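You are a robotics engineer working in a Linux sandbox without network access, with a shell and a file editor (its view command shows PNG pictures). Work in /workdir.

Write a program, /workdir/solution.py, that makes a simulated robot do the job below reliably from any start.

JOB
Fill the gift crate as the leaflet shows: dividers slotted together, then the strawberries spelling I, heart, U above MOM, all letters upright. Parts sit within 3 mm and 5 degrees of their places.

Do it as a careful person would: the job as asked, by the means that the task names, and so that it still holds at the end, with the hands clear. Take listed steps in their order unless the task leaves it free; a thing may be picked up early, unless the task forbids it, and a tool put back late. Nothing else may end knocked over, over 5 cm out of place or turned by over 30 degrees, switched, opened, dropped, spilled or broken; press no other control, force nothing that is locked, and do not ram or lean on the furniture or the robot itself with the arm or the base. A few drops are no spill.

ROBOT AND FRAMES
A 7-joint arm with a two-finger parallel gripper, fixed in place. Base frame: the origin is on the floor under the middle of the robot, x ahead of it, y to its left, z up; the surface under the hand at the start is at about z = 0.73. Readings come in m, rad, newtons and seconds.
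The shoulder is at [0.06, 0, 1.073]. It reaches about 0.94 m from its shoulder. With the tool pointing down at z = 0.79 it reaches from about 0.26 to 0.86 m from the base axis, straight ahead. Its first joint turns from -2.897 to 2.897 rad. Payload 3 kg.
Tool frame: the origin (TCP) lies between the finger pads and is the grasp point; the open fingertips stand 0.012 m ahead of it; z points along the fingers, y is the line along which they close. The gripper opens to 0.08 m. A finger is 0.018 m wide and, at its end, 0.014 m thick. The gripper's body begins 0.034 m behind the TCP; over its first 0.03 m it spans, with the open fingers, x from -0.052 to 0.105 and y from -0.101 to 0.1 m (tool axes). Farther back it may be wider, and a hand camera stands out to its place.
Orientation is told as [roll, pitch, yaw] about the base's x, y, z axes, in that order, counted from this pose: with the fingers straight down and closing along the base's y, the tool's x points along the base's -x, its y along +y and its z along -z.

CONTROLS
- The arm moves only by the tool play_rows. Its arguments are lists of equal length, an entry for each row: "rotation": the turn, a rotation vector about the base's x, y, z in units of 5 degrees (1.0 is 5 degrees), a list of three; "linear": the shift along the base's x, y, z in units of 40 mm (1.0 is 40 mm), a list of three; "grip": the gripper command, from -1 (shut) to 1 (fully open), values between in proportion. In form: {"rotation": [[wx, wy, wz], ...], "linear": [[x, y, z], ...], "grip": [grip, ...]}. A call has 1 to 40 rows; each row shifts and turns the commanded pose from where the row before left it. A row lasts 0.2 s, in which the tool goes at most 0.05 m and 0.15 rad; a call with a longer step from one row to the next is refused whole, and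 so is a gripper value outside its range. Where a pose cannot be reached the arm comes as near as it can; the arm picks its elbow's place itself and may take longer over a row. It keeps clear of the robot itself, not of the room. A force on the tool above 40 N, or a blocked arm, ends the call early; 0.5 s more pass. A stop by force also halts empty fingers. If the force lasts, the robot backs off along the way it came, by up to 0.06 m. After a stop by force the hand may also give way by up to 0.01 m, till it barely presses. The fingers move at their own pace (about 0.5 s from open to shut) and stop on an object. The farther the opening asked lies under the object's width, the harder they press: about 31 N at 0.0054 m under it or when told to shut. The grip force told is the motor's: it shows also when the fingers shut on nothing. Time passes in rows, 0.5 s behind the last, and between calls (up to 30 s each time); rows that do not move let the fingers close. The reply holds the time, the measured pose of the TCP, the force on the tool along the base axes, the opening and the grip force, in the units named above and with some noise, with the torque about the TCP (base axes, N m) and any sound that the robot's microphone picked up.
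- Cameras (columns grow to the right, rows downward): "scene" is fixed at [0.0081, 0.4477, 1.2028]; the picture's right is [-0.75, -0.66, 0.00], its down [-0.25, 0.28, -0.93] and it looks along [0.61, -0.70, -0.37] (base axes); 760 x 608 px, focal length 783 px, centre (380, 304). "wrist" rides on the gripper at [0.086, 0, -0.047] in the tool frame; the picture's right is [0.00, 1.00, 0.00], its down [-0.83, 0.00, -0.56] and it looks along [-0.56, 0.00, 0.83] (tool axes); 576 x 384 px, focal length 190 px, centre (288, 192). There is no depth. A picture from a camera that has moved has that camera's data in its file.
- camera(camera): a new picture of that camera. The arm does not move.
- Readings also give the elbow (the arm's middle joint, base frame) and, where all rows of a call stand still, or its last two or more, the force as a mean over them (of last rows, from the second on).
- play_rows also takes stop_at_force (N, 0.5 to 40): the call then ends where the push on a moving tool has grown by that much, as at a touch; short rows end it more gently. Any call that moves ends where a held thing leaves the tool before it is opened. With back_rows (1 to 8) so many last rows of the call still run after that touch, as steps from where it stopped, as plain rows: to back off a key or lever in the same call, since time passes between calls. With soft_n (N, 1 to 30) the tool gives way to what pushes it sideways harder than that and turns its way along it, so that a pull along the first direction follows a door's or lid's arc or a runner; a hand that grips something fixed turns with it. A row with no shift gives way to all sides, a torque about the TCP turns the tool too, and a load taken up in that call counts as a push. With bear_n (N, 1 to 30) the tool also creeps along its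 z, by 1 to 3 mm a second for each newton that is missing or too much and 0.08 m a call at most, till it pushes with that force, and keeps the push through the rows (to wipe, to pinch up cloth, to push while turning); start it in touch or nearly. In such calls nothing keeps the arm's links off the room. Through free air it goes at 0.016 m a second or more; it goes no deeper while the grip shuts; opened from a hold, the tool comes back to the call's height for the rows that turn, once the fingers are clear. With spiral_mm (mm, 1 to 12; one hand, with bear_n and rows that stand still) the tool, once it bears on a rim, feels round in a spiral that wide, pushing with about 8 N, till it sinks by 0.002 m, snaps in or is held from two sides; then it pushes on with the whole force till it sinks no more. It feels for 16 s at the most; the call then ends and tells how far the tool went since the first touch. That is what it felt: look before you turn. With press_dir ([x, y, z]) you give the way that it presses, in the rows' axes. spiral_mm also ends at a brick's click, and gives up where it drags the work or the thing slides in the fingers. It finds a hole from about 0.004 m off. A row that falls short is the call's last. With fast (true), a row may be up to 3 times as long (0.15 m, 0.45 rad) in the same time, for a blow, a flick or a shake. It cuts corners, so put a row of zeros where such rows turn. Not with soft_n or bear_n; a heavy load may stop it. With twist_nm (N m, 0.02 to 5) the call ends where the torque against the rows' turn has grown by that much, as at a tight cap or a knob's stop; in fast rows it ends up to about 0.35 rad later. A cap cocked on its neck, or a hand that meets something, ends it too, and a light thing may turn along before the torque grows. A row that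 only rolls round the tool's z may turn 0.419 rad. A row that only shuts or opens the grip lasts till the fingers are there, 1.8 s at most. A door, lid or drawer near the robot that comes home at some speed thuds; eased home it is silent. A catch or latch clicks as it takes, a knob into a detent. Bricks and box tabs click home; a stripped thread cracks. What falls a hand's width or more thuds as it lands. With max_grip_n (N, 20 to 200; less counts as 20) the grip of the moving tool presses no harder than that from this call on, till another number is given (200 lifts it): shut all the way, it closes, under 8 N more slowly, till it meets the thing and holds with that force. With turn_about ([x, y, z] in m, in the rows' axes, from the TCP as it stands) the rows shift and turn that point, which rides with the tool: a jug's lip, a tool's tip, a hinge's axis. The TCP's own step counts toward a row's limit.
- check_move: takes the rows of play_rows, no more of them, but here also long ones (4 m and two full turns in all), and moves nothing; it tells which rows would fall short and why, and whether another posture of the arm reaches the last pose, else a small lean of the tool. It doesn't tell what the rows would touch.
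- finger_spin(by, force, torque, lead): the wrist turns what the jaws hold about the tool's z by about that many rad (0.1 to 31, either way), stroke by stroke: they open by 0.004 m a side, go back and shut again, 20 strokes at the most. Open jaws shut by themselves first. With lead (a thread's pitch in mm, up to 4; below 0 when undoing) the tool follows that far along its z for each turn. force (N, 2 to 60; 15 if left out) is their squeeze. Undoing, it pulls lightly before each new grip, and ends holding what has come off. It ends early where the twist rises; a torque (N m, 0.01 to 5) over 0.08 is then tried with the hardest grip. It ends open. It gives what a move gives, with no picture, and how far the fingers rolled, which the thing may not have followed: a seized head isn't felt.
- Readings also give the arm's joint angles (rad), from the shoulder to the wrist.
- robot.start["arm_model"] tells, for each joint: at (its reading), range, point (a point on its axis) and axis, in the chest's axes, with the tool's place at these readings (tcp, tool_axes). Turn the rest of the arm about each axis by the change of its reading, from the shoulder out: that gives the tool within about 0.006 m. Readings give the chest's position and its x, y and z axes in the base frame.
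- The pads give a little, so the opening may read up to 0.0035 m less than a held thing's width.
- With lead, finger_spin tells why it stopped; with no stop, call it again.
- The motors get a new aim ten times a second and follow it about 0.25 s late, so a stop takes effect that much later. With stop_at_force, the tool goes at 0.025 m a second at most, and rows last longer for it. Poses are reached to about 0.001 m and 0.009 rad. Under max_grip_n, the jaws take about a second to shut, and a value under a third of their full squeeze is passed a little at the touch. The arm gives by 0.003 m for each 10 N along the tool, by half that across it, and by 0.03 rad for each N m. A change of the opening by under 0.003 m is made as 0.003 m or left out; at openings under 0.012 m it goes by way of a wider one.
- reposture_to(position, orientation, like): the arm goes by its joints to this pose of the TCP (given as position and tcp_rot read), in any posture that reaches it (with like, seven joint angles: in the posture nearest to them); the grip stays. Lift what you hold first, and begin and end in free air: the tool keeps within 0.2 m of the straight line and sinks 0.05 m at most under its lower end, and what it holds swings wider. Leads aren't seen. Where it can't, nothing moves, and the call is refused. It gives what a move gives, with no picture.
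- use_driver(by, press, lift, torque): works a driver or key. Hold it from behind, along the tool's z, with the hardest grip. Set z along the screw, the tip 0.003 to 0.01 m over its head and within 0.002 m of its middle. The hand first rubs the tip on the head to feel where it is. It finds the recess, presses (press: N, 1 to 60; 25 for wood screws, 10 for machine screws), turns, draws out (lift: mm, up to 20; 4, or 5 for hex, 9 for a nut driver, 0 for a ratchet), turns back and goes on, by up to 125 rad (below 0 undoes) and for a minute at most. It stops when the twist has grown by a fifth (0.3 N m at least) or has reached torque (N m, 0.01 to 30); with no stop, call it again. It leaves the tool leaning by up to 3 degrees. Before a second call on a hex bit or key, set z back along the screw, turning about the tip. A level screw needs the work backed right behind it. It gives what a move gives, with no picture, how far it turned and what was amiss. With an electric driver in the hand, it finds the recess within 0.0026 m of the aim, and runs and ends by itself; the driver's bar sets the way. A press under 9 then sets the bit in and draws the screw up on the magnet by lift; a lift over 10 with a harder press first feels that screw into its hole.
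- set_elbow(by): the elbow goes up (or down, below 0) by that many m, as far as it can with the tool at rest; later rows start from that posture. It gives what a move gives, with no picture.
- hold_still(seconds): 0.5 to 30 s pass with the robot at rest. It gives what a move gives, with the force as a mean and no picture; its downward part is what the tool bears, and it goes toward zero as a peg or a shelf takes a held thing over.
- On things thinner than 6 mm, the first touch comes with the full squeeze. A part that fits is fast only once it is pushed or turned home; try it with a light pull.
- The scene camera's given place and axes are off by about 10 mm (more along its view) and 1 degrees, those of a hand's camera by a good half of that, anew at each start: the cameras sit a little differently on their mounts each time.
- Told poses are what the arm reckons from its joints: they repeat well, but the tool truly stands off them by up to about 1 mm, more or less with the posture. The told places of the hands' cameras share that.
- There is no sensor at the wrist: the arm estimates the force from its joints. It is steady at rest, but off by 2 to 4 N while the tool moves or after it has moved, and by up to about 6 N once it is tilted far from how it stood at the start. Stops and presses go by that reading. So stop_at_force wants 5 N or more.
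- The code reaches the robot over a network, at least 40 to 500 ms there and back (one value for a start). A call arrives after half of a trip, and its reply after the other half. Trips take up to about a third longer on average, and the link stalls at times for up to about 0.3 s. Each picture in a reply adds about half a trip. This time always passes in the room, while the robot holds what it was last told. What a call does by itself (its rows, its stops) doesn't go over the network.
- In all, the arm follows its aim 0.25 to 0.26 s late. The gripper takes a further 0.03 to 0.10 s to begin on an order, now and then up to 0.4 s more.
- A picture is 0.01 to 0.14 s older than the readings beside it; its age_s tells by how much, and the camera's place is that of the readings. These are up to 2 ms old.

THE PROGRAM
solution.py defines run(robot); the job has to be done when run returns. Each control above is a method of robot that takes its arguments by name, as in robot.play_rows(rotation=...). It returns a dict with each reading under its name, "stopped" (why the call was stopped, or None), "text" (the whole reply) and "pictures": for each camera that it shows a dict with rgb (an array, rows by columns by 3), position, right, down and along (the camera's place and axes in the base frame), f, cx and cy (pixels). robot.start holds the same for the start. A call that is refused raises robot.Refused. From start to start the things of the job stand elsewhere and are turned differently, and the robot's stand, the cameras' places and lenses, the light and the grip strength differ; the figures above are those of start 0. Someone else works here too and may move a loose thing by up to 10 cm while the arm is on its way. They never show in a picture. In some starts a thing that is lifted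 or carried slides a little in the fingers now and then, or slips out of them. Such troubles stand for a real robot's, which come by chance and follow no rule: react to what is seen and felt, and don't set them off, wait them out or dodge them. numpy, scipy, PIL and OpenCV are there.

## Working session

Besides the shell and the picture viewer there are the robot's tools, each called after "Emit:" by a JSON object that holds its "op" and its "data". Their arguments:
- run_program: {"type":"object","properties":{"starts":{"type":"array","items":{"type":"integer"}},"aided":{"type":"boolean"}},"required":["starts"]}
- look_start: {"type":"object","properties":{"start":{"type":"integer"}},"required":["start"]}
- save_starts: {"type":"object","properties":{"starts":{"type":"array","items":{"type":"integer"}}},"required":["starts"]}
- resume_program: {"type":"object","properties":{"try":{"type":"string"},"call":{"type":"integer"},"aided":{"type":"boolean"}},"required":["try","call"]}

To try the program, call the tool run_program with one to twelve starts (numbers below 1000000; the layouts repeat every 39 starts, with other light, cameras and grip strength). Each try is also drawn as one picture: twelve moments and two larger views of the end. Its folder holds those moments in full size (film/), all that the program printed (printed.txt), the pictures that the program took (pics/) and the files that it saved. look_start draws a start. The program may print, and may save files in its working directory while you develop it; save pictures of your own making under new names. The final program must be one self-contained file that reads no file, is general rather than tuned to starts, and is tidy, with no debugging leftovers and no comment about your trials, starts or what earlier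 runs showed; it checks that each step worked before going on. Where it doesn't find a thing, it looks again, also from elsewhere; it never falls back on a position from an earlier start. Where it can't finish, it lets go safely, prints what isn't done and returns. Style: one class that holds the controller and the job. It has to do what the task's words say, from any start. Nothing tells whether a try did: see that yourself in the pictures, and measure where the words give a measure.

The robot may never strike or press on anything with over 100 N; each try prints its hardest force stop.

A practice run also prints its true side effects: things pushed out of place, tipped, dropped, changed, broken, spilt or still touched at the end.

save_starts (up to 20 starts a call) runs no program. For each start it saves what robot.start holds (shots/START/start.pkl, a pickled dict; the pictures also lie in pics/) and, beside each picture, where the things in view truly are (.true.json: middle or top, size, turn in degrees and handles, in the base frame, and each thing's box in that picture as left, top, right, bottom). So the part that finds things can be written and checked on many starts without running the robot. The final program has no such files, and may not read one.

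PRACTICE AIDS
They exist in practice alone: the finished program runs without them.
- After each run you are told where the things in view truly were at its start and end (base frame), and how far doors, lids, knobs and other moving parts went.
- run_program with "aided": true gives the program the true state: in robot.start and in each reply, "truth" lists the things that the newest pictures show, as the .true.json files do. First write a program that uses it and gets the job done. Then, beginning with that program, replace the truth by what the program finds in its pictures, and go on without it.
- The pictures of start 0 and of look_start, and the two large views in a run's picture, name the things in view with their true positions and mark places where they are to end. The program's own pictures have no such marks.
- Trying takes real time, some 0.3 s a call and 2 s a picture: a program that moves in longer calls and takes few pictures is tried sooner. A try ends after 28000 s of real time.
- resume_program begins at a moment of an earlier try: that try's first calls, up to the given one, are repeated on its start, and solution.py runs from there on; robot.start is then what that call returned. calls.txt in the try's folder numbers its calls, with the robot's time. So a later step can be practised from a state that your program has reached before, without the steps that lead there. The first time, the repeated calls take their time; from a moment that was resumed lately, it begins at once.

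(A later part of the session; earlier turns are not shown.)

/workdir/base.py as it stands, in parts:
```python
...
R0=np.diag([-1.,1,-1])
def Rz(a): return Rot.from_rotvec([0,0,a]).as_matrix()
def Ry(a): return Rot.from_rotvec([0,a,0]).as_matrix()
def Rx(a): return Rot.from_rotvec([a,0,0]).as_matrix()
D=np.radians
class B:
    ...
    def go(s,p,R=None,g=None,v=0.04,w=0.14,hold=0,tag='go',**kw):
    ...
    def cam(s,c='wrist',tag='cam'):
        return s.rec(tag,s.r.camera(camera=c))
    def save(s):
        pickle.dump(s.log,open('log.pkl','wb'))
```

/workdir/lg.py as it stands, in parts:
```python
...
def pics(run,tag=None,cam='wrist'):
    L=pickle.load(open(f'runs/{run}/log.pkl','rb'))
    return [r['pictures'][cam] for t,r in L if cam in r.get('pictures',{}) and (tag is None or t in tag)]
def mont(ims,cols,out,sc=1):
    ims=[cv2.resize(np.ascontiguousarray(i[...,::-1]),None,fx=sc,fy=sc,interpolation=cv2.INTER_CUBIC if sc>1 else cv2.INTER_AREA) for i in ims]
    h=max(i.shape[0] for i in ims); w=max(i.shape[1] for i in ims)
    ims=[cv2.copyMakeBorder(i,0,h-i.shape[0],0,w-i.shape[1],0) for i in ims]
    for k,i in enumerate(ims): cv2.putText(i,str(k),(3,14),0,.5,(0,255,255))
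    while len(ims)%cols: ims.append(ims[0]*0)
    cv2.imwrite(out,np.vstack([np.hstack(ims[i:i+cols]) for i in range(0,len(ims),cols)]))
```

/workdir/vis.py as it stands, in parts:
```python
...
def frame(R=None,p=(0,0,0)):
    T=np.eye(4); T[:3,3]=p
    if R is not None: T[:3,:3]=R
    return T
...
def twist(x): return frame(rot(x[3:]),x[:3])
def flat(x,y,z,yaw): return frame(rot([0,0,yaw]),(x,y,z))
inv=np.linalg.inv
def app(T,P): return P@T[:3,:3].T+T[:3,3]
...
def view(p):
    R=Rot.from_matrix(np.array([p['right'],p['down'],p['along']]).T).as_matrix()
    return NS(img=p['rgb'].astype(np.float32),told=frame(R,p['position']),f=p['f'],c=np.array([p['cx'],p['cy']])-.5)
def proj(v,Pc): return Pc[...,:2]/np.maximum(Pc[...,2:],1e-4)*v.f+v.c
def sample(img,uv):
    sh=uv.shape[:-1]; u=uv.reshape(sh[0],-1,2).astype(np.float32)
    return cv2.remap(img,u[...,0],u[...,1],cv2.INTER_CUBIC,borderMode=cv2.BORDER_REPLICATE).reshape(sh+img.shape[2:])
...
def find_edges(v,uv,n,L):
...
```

```bash
cd /workdir; cat > bm0.py <<'E'
from vis import *; from lg import pics,mont
from scipy.optimize import least_squares
from scipy.interpolate import CubicSpline
import pickle
x=pickle.load(open('cal5.pkl','rb')); MT=twist(x[:6])
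def views(k):
    V=[view(p) for p in pics('005_start0',['berry%d'%k])]
    for v in V: v.T=v.told@MT
    return V
TR=[(.514,-.274,.73,83),(.597,-.255,.73,-101),(.678,-.325,.734,-82),(.678,-.395,.734,-102),(.699,-.477,.734,94),(.57,-.396,.734,121)]
A=np.linspace(0,np.pi,9)
def body(g,nu=41,nv=48):
    # g: y0,y1,h,kz,slope, radii(7)
    a=np.linspace(0,np.pi,nu); y=g[0]+(g[1]-g[0])*(1-np.cos(a))/2
    r=CubicSpline(A,np.r_[0,g[5:12],0],bc_type='natural')(a); b=np.arange(nv)*2*np.pi/nv
    return np.stack([r[:,None]*np.cos(b),y[:,None]+0*b,g[2]+g[4]*y[:,None]+g[3]*r[:,None]*np.sin(b)],-1).reshape(-1,3)
def crop(v,T,P=None,sz=.036,out=330):
    # virtual camera aimed at the berry
    c=app(inv(v.T)@T,np.array([[0,0,.02]]))[0]; d=np.linalg.norm(c); z=c/d; xx=np.cross([0,1,0],z); xx/=np.linalg.norm(xx); R=np.array([xx,np.cross(z,xx),z])
    F=out/2/sz*d; K=np.array([[F,0,out/2],[0,F,out/2],[0,0,1]]); K0=np.array([[v.f,0,v.c[0]],[0,v.f,v.c[1]],[0,0,1]])
    H=K@R@inv(K0); im=cv2.warpPerspective(v.img,H,(out,out),flags=cv2.INTER_CUBIC); im=(255*(np.clip(im,0,255)/255)**.65).astype(np.uint8)
    for uv,col in (P or []):
        if len(uv):
            for q in cv2.perspectiveTransform(uv[None].astype(float),H)[0]: cv2.circle(im,tuple(int(round(a*4)) for a in q),4,col,-1,cv2.LINE_AA,2)
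    return im
if __name__=='__main__':
    V=views(0); g=np.array([-.023,.023,.020,1,0,.005,.010,.0135,.016,.0172,.016,.010])
    p=np.r_[.5146,-.2735,.73,np.radians(83),g]
    def meas(v,T,g,L):
        P=body(g); uv=proj(v,app(inv(v.T)@T,P)); h=cv2.convexHull(uv.astype(np.float32),returnPoints=False)[:,0]
        t=uv[np.roll(h,-1)]-uv[np.roll(h,1)]; n=t[:,::-1]*[1,-1]; n/=np.linalg.norm(n,axis=1)[:,None]
        ok=(uv[h]>4).all(1)&(uv[h]<[571,370]).all(1); h,n=h[ok],n[ok]
        off,st=find_edges(v,uv[h],n,L); k=st>8
        return h[k],(uv[h]+off[:,None]*n)[k],n[k]
    free=[0,1,*range(4,16)]
    for L in (6,5,4,3,2,2):
        M=[meas(v,flat(*p[:4]),p[4:],L) for v in V]
        fr=[*range(4,16)] if L>4 else [*range(3,16)]
        def f(y):
            z=p.copy(); z[fr]=y[:-1]; T=flat(*z[:4])@frame(p=(y[-1],0,0)); P=body(z[4:])
            return np.concatenate([((proj(v,app(inv(v.T)@T,P[i]))-q)*n).sum(1) for v,(i,q,n) in zip(V,M)])
        r=least_squares(f,np.r_[p[fr],0],loss='cauchy',f_scale=L/6,x_scale=1e-3); p[fr]=r.x[:-1]; p[:3]=app(flat(*p[:4]),np.array([[r.x[-1],0,0]]))[0]
        print(L,np.median(abs(r.fun)).round(3),p[:3].round(4),np.degrees(p[3]).round(1),(p[4:]*1e3).round(1))
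    pickle.dump(p,open('bm0.pkl','wb'))
    T=flat(*p[:4]); P=body(p[4:])
    mont([crop(v,T,[(proj(v,app(inv(v.T)@T,P[i[::2]])),(255,0,0))],out=450) for v,(i,q,n) in zip(V,M)][1:13],4,'v/a.png')
E
python3 bm0.py
```

```text
6 0.497 [ 0.5146 -0.2734  0.73  ] 83.0 [-2.440e+01  2.260e+01  1.930e+01  9.936e+02  7.000e-01  5.300e+00
  9.500e+00  1.370e+01  1.650e+01  1.730e+01  1.440e+01  1.010e+01]
5 0.46 [ 0.5146 -0.2734  0.73  ] 83.0 [-2.450e+01  2.280e+01  1.930e+01  9.883e+02 -6.000e-01  5.300e+00
  9.500e+00  1.360e+01  1.650e+01  1.740e+01  1.390e+01  8.800e+00]
4 0.398 [ 0.5146 -0.2734  0.73  ] 82.3 [-24.5  23.1  19.4 986.4   7.8   5.3   9.6  13.6  16.6  17.3  13.6   6.4]
3 0.361 [ 0.5146 -0.2734  0.73  ] 82.3 [-24.5  23.1  19.5 992.7  12.1   5.3   9.6  13.6  16.6  17.3  13.3   4.8]
2 0.326 [ 0.5146 -0.2734  0.73  ] 82.3 [-24.5  23.1  19.5 996.8  11.3   5.2   9.6  13.6  16.5  17.3  13.1   4. ]
2 0.307 [ 0.5146 -0.2734  0.73  ] 82.3 [ -24.5   23.2   19.5 1001.1   10.8    5.2    9.6   13.6   16.6   17.3
   12.9    2.4]
```

View /workdir/v/a.png

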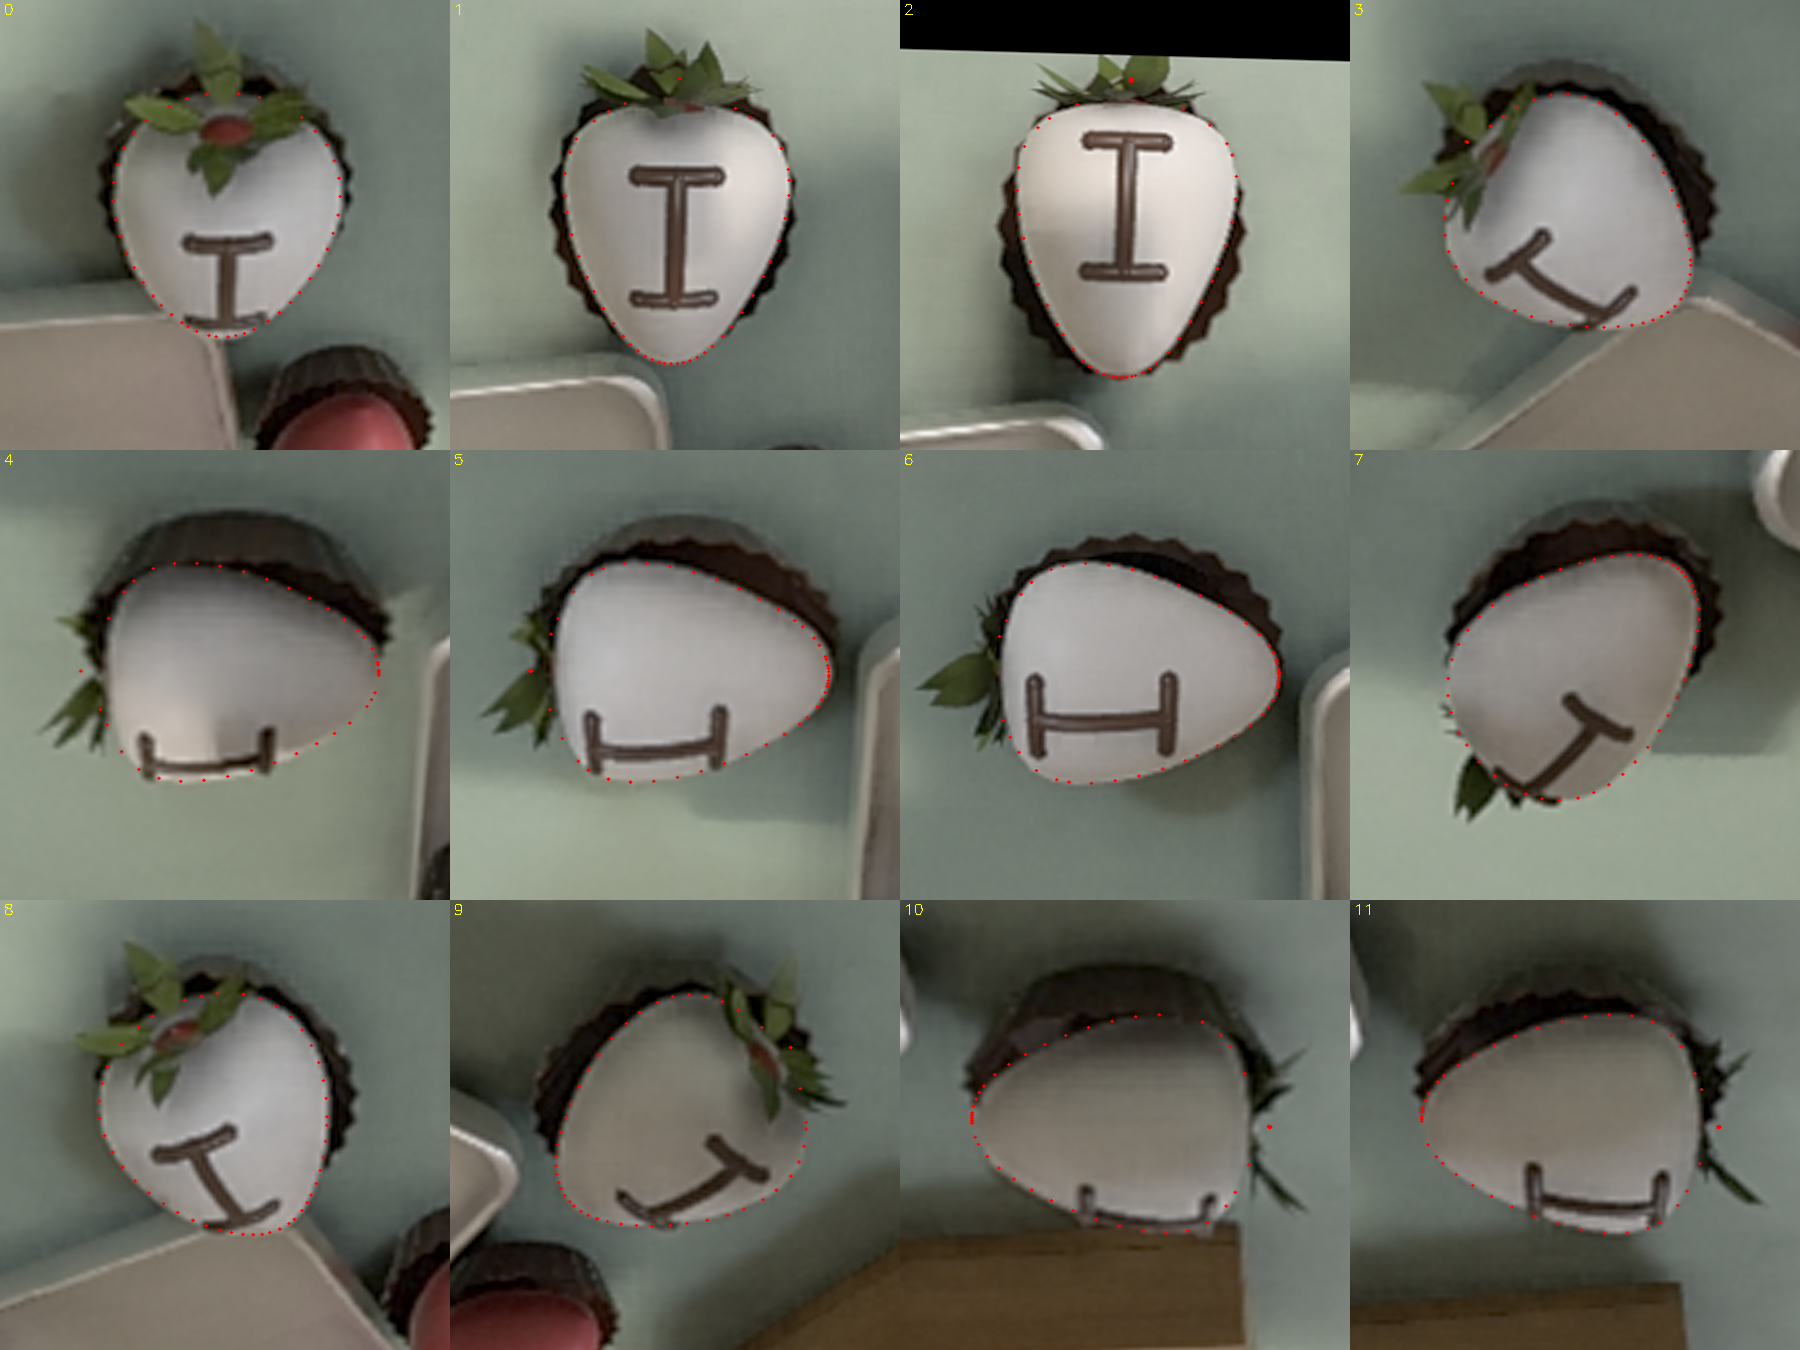

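```bash
cd /workdir; cat > bm1.py <<'E'
from bm0 import *
np.set_printoptions(suppress=True,linewidth=200)
VV=[views(k) for k in range(6)]
g=np.array([-.0245,.0195,.0195,1,0,.005,.0093,.0132,.016,.0173,.016,.010])
poses=np.array([[t[0]+.0006,t[1]+.0006,t[2],np.radians(t[3])] for t in TR])
def meas(v,T,g,L):
    P=body(g); uv=proj(v,app(inv(v.T)@T,P)); h=cv2.convexHull(uv.astype(np.float32),returnPoints=False)[:,0]
    t=uv[np.roll(h,-1)]-uv[np.roll(h,1)]; n=t[:,::-1]*[1,-1]; n/=np.linalg.norm(n,axis=1)[:,None]
    ok=(uv[h]>4).all(1)&(uv[h]<[571,370]).all(1)&(P[h,2]>.011); h,n=h[ok],n[ok]
    off,st=find_edges(v,uv[h],n,L); k=st>8
    return h[k],(uv[h]+off[:,None]*n)[k],n[k]
gi=[1,2,5,6,7,8,9,10,11]
for L in (5,4,3,2,2):
    M=[[meas(v,flat(*p),g,L) for v in V] for V,p in zip(VV,poses)]
    def unpack(y):
        G=g.copy(); G[gi]=y[:len(gi)]; ps=y[len(gi):].reshape(6,4); return G,ps
    def f(y):
        G,ps=unpack(y); P=body(G)
        return np.concatenate([((proj(v,app(inv(v.T)@flat(*p),P[i]))-q)*n).sum(1) for V,p,m in zip(VV,ps,M) for v,(i,q,n) in zip(V,m)]+[(ps[:2,2]-.7298)*1e5])
    r=least_squares(f,np.r_[g[gi],poses.ravel()],loss='cauchy',f_scale=L/6,x_scale=1e-3); g,poses=unpack(r.x)
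    print(L,np.median(abs(r.fun)).round(3),(g*1e3).round(2))
print(np.c_[poses[:,:3].round(4),np.degrees(poses[:,3]).round(1)])
pickle.dump((g,poses),open('bm1.pkl','wb'))
a=np.linspace(0,np.pi,200); ys=g[0]+(g[1]-g[0])*(1-np.cos(a))/2; rs=CubicSpline(A,np.r_[0,g[5:12],0],bc_type='natural')(a)
out=[];out2=[]
for V,p in zip(VV,poses):
    T=flat(*p); X,Y=np.meshgrid(np.arange(-150,150)*1e-4,np.arange(200,-120,-1)*1e-4)
    r=np.interp(Y,ys,rs)+.0006; Z=g[2]+np.sqrt(np.maximum(r*r-X*X,0)); P=np.stack([X,Y,Z],-1); acc=0;W=0
    for v in V:
        C=inv(v.T)@T; e=inv(C)[:3,3]-[0,0,.036]; w=(e[2]/np.linalg.norm(e))**8
        uv=proj(v,app(C,P))
        if uv.min()<0 or uv[...,1].max()>260: continue
        acc=acc+w*sample(v.img,uv); W+=w
    im=cv2.resize(np.clip(255*(np.clip(acc/W,0,255)/255)**.65,0,255).astype(np.uint8),None,fx=2,fy=2)
    for k in range(0,600,100): im[:,k]=(0,255,255)
    for k in range(0,640,100): im[k]=(0,255,255)
    out.append(im)
    X,Y=np.meshgrid(np.arange(-300,300)*1e-4,np.arange(320,-320,-1)*1e-4)
    if len(out2)<6 and p is not None:
        for v in V:
            C=inv(v.T)@T; e=inv(C)[:3,3]
            if e[2]/np.linalg.norm(e)<.93: continue
            im=np.clip(255*(np.clip(sample(v.img,proj(v,app(C,np.stack([X,Y,0*X+.011],-1)))),0,255)/255)**.5,0,255).astype(np.uint8)
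            cv2.ellipse(im,(300,320),(210,270),0,0,360,(0,255,255)); out2.append(im)
mont(out,3,'v/a.png'); mont(out2[:6],3,'v/b.png')
E
python3 bm1.py
```

```text
5 0.362 [ -24.5    19.08   19.52 1000.      0.      4.85    9.14   13.01   16.1    17.24   16.13   10.81]
4 0.347 [ -24.5    18.98   19.53 1000.      0.      4.8     9.14   12.99   16.09   17.27   16.1    10.97]
3 0.34 [ -24.5    19.     19.53 1000.      0.      4.77    9.13   12.99   16.08   17.29   16.09   10.96]
2 0.32 [ -24.5    19.02   19.54 1000.      0.      4.73    9.14   13.     16.09   17.29   16.09   10.89]
2 0.318 [ -24.5    19.03   19.54 1000.      0.      4.71    9.13   12.99   16.09   17.29   16.09   10.89]
[[   0.5147   -0.2734    0.7298   82.1   ]
 [   0.5972   -0.2548    0.7298 -100.9   ]
 [   0.6776   -0.3244    0.7339  -82.2   ]
 [   0.6776   -0.3949    0.7335 -102.1   ]
 [   0.6996   -0.4766    0.734    93.2   ]
 [   0.571    -0.395     0.7334  121.1   ]]
```

View /workdir/v/a.png

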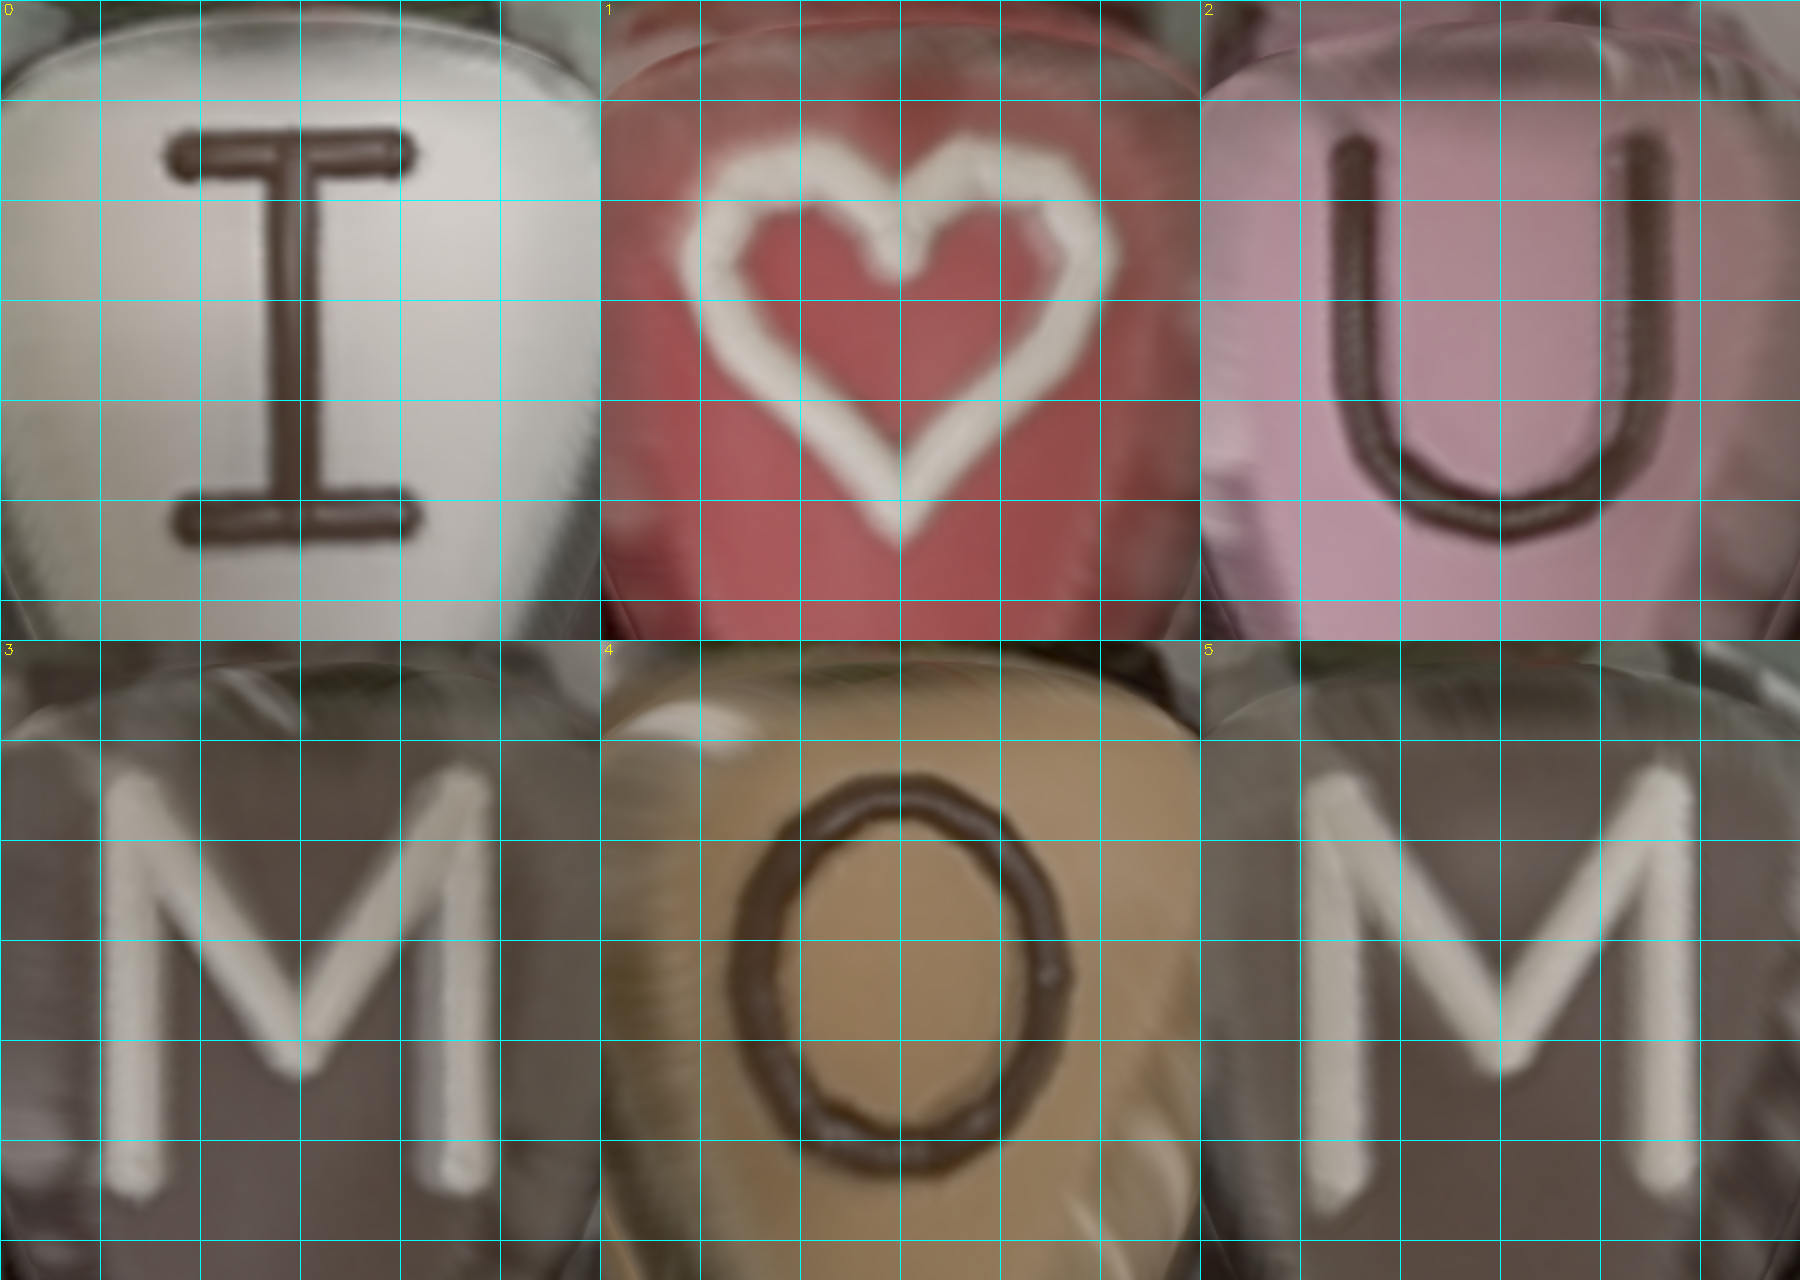

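View /workdir/v/b.png

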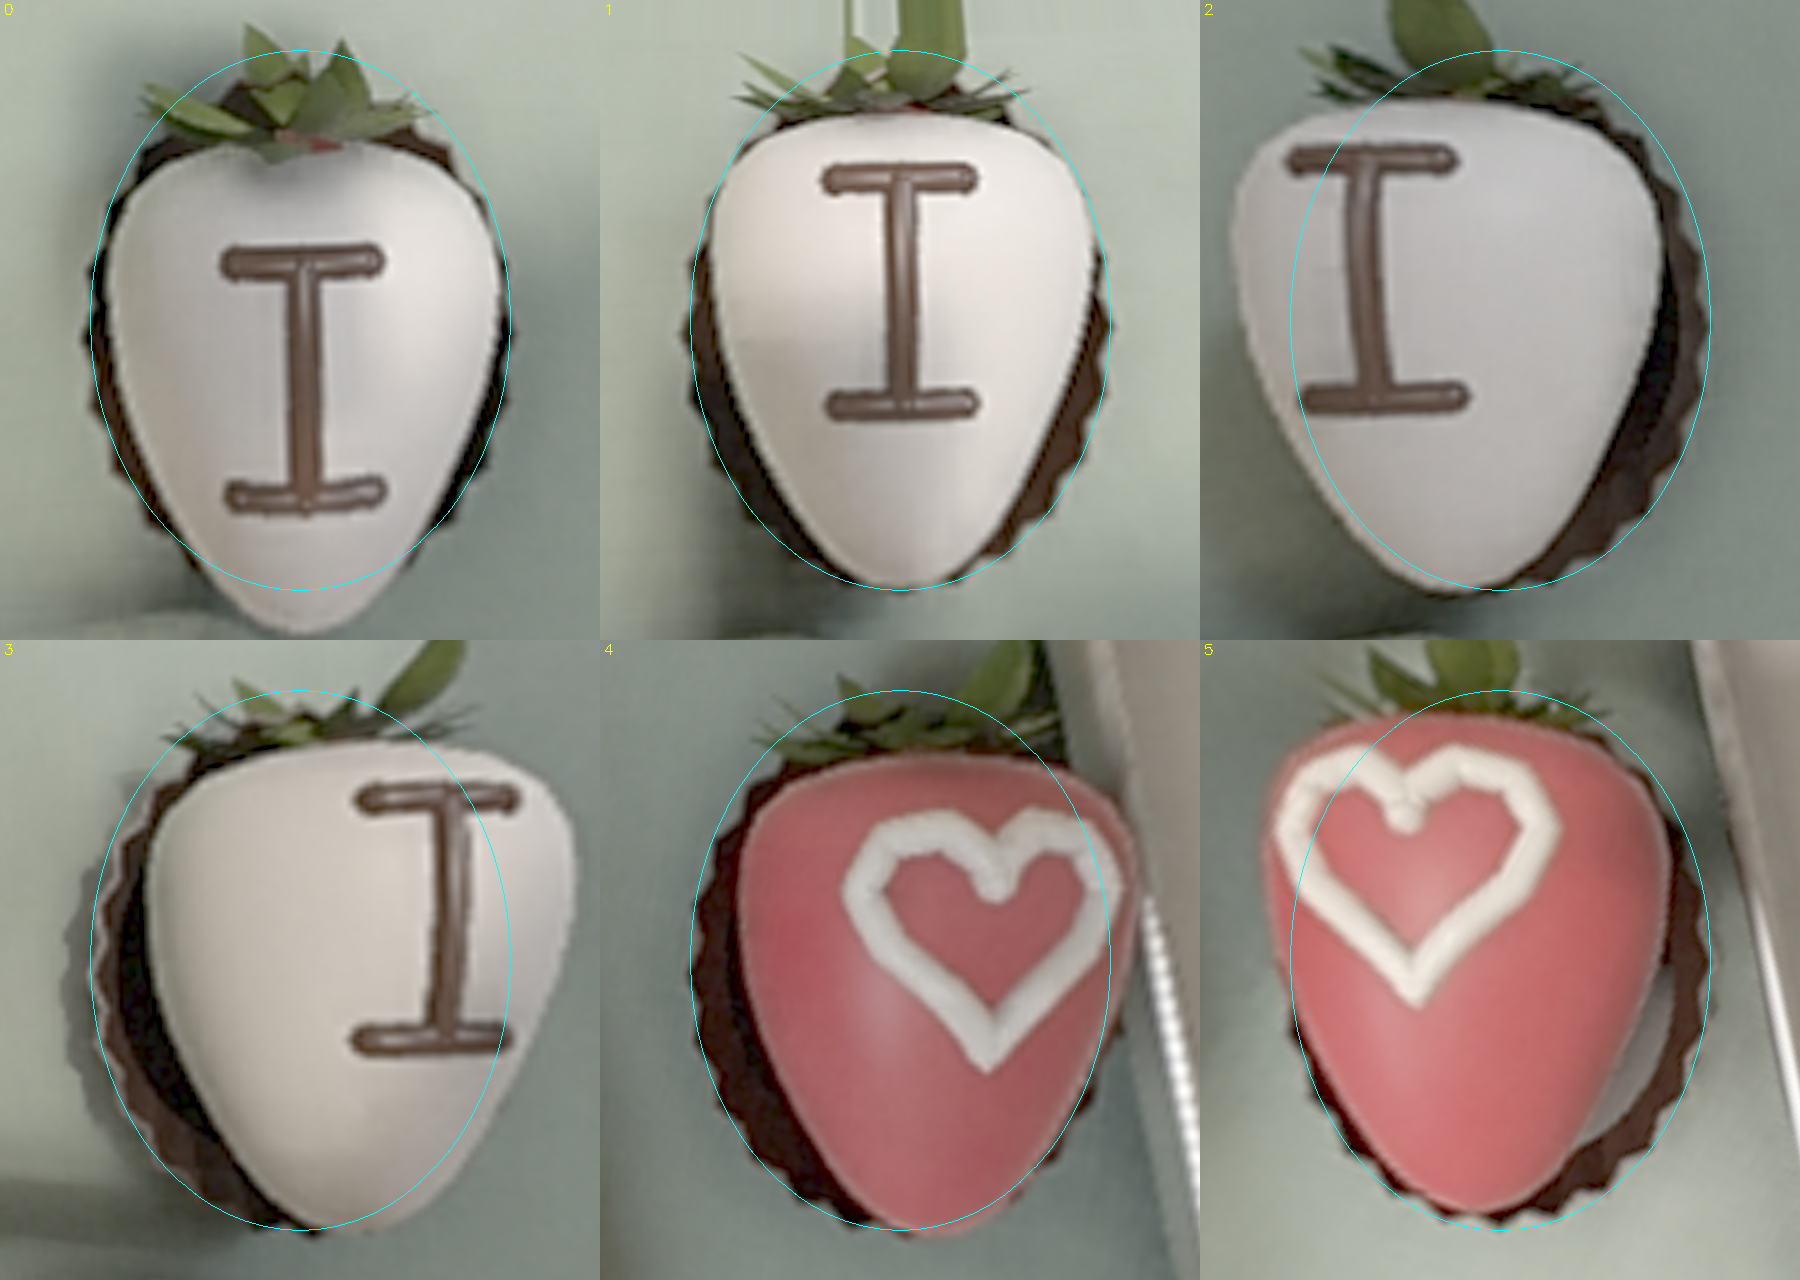

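```bash
cd /workdir; cat > lf.py <<'E'
from vis import *; from lg import pics,mont
p=pics('005_start0',['leaf'])[1]; v=view(p)
c=np.array([[(1022-634)/1.1,321/1.1],[(876-634)/1.1,321/1.1],[(871-634)/1.1,201/1.1],[(1016-634)/1.1,193/1.1]])-.5
# refine the four sides
for it in range(3):
    lines=[]
    for k in range(4):
        a,b=c[k],c[(k+1)%4]; t=(b-a)/np.linalg.norm(b-a); n=t[::-1]*[1,-1]
        uv=a+(b-a)*np.linspace(.05,.95,60)[:,None]; off,st=find_edges(v,uv,np.tile(n,(60,1)),2.5); q=uv+off[:,None]*n
        l=cv2.fitLine(q.astype(np.float32),cv2.DIST_HUBER,.3,.01,.01)[:,0]; lines.append(np.cross([l[2],l[3],1],[l[2]+l[0],l[3]+l[1],1]))
    c=np.array([(lambda h:h[:2]/h[2])(np.cross(lines[k-1],lines[k])) for k in range(4)])
S=9
H=cv2.getPerspectiveTransform(c.astype(np.float32),np.float32([[0,0],[184,0],[184,152],[0,152]])*S+20)
im=cv2.warpPerspective(v.img,H,(184*S+40,152*S+40),flags=cv2.INTER_LANCZOS4); im=np.clip(255*(np.clip(im,0,255)/200)**.75,0,255).astype(np.uint8)
for x in(-56,0,56):
    for y in(-34,34):
        q=(int((92+x)*S+20),int((76+y)*S+20)); cv2.drawMarker(im,q,(0,255,255),0,30)
        for d in (12.3,-6,-24.5,19): cv2.line(im,(q[0]-110,int(q[1]-d*S)),(q[0]+110,int(q[1]-d*S)),(0,255,255))
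mont([im],1,'v/a.png')
E
python3 lf.py
```

```text
(no output)
```

View /workdir/v/a.png

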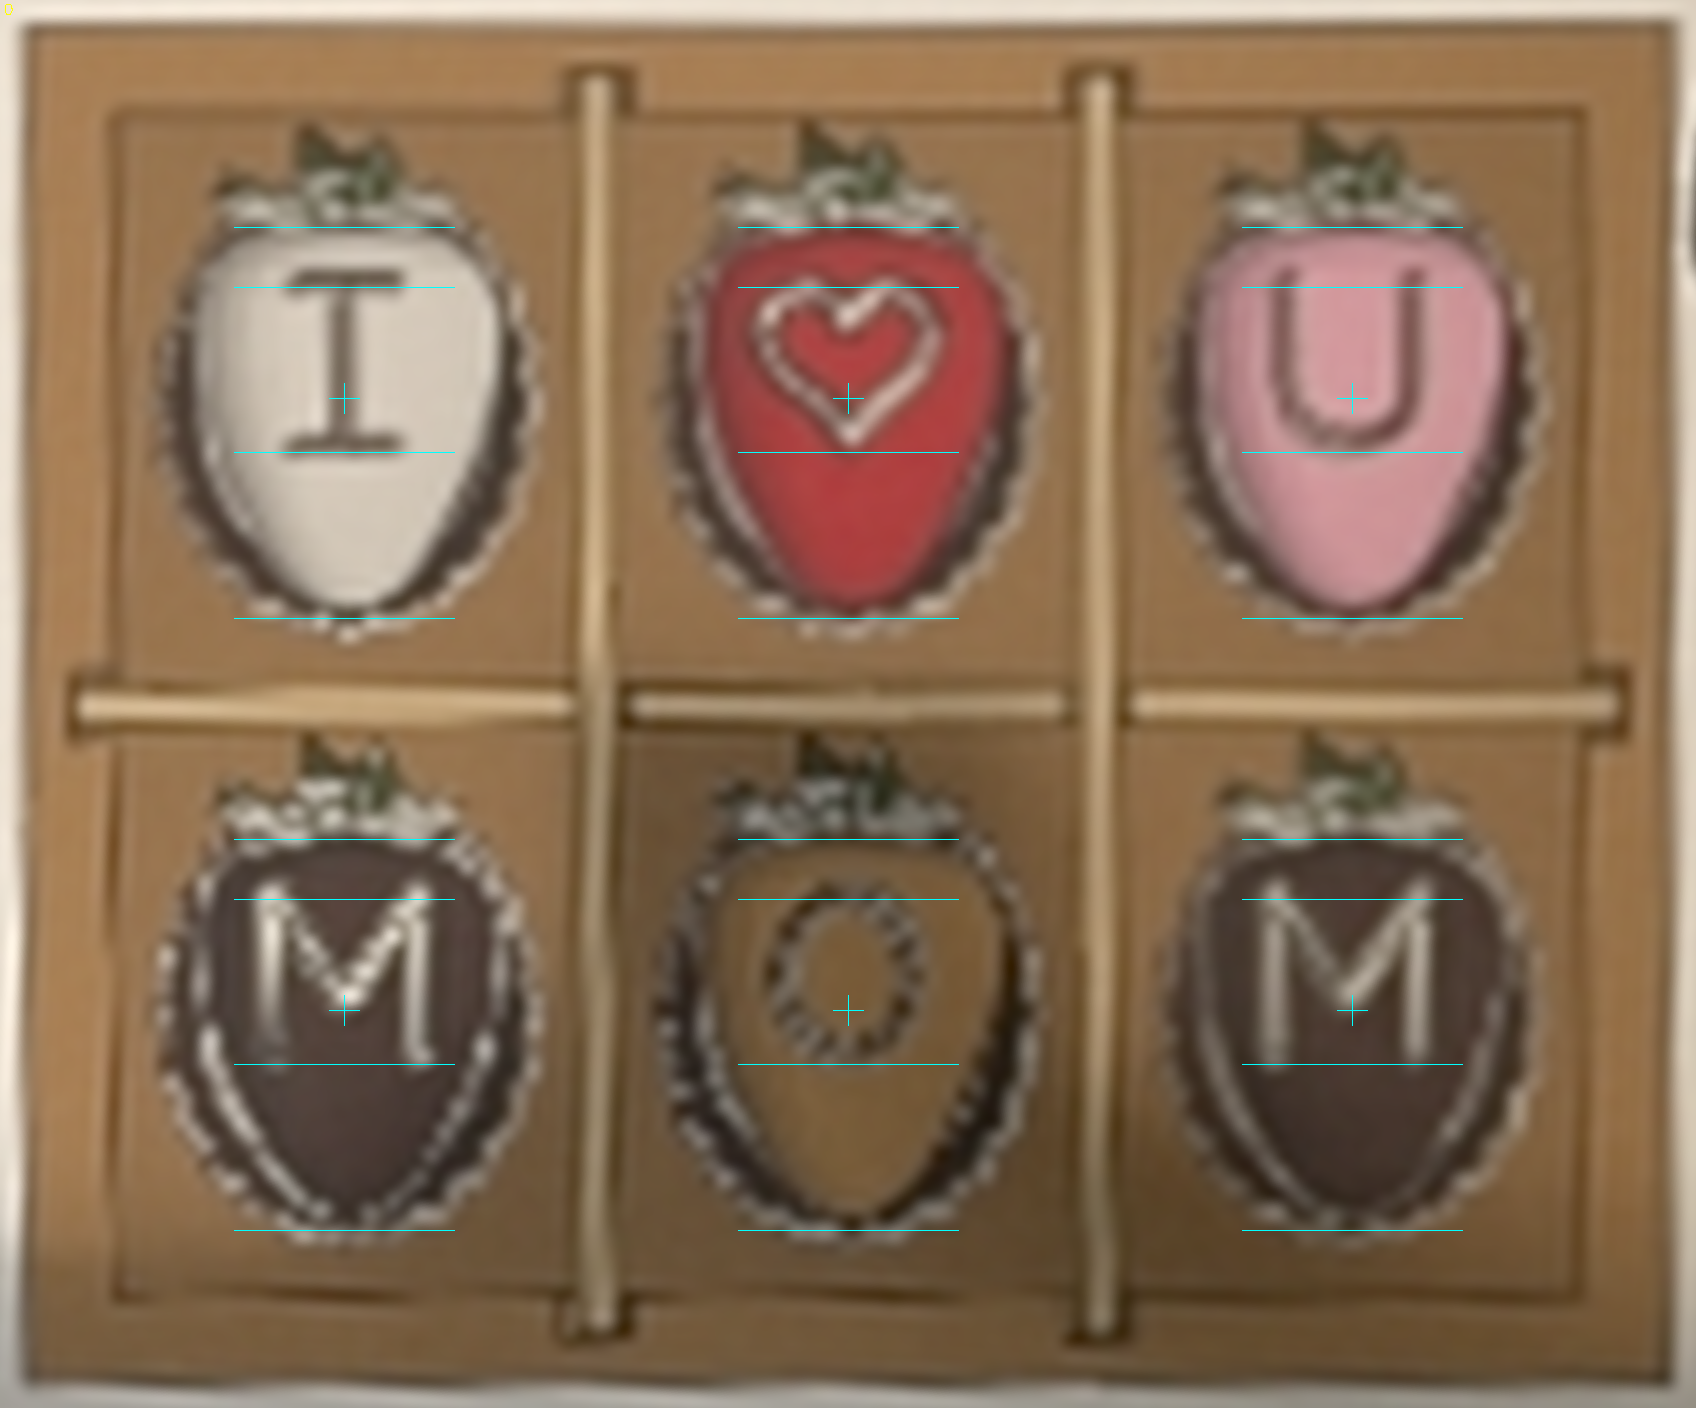

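```bash
cd /workdir; sed -i 's/^        print(tag,.t.,r\[.time.\].*$/        s.cp=s.cp+.4*(p1-s.cp)/' base.py; cat base.py > solution.py; cat >> solution.py <<'E'
def run(robot):
    b=B(robot); known={}
    def upd():
        for n in set(t['name'] for t in b.truth):
            new=[t for t in b.truth if t['name']==n]
            if len(new)>=len(known.get(n,[])): known[n]=new
    f=lambda n:[t for k in sorted(known) if n in k for t in known[k]]
    upd()
    def view(c,yaw,z,fwd=0,pitch=0,roll=0,tag='cam'):
        az=np.arctan2(c[1],c[0]-.06); a=az+D(yaw)
        R=Rz(a)@Ry(D(pitch))@Rx(D(roll))@R0
        p=np.array([c[0],c[1],z])+Rz(a)@[fwd,0,0]
        r=np.hypot(p[0]-.06,p[1])
        if r>.785: p[:2]=[.06,0]+(p[:2]-[.06,0])*.785/r
        b.go(p,R,hold=1); b.cam(tag=tag); upd()
    cc=lambda n:np.mean([t['centre'] for t in f(n)],0)
    view(cc('gift crate'),0,.95,-.04,tag='survey')
    for a in [(0,.84,0),(-90,.81,0),(-30,.84,-.04,-20),(30,.85,0.02,20),(90,.81,0),(0,.81,0)]:
        view(cc('gift crate'),*a,tag='crate')
    view(cc('divider'),0,.90,-.02,tag='rack')
    t=f('long divider')[0]; c=t['centre']; y=(t['yaw']-np.degrees(np.arctan2(c[1],c[0]-.06)))%180
    view(c,y,.81,tag='rack'); view(cc('divider'),0,.82,tag='rack')
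    view(cc('straw'),0,.92,-.03,tag='berries')
    view(cc('straw'),0,.87,-.01,tag='berries')
    for k in range(6):
        t=f('straw')[k]; c=t['centre']; y=(t['yaw']-np.degrees(np.arctan2(c[1],c[0]-.06)))%180-90
        view(c,y,.81,.02,tag='berry')
    b.cam('scene','end')
    prev={}
    for tag,r in b.log:
        for t in r.get('truth') or []:
            if 'brown' in t['name'] or 'short' in t['name']:
                L=prev.setdefault(t['name'],[])
                if t['centre'] not in L:
                    L.append(t['centre'])
                    if len(L)>2: print('MOVED',tag,r.get('time'),t['name'],L)
            else:
                if t['name'] in prev and prev[t['name']]!=(t['centre'],t['yaw']): print('MOVED',tag,r.get('time'),t['name'],prev[t['name']],t['centre'],t['yaw'])
                prev[t['name']]=(t['centre'],t['yaw'])
    b.save()
E
```

```text
(no output)
```

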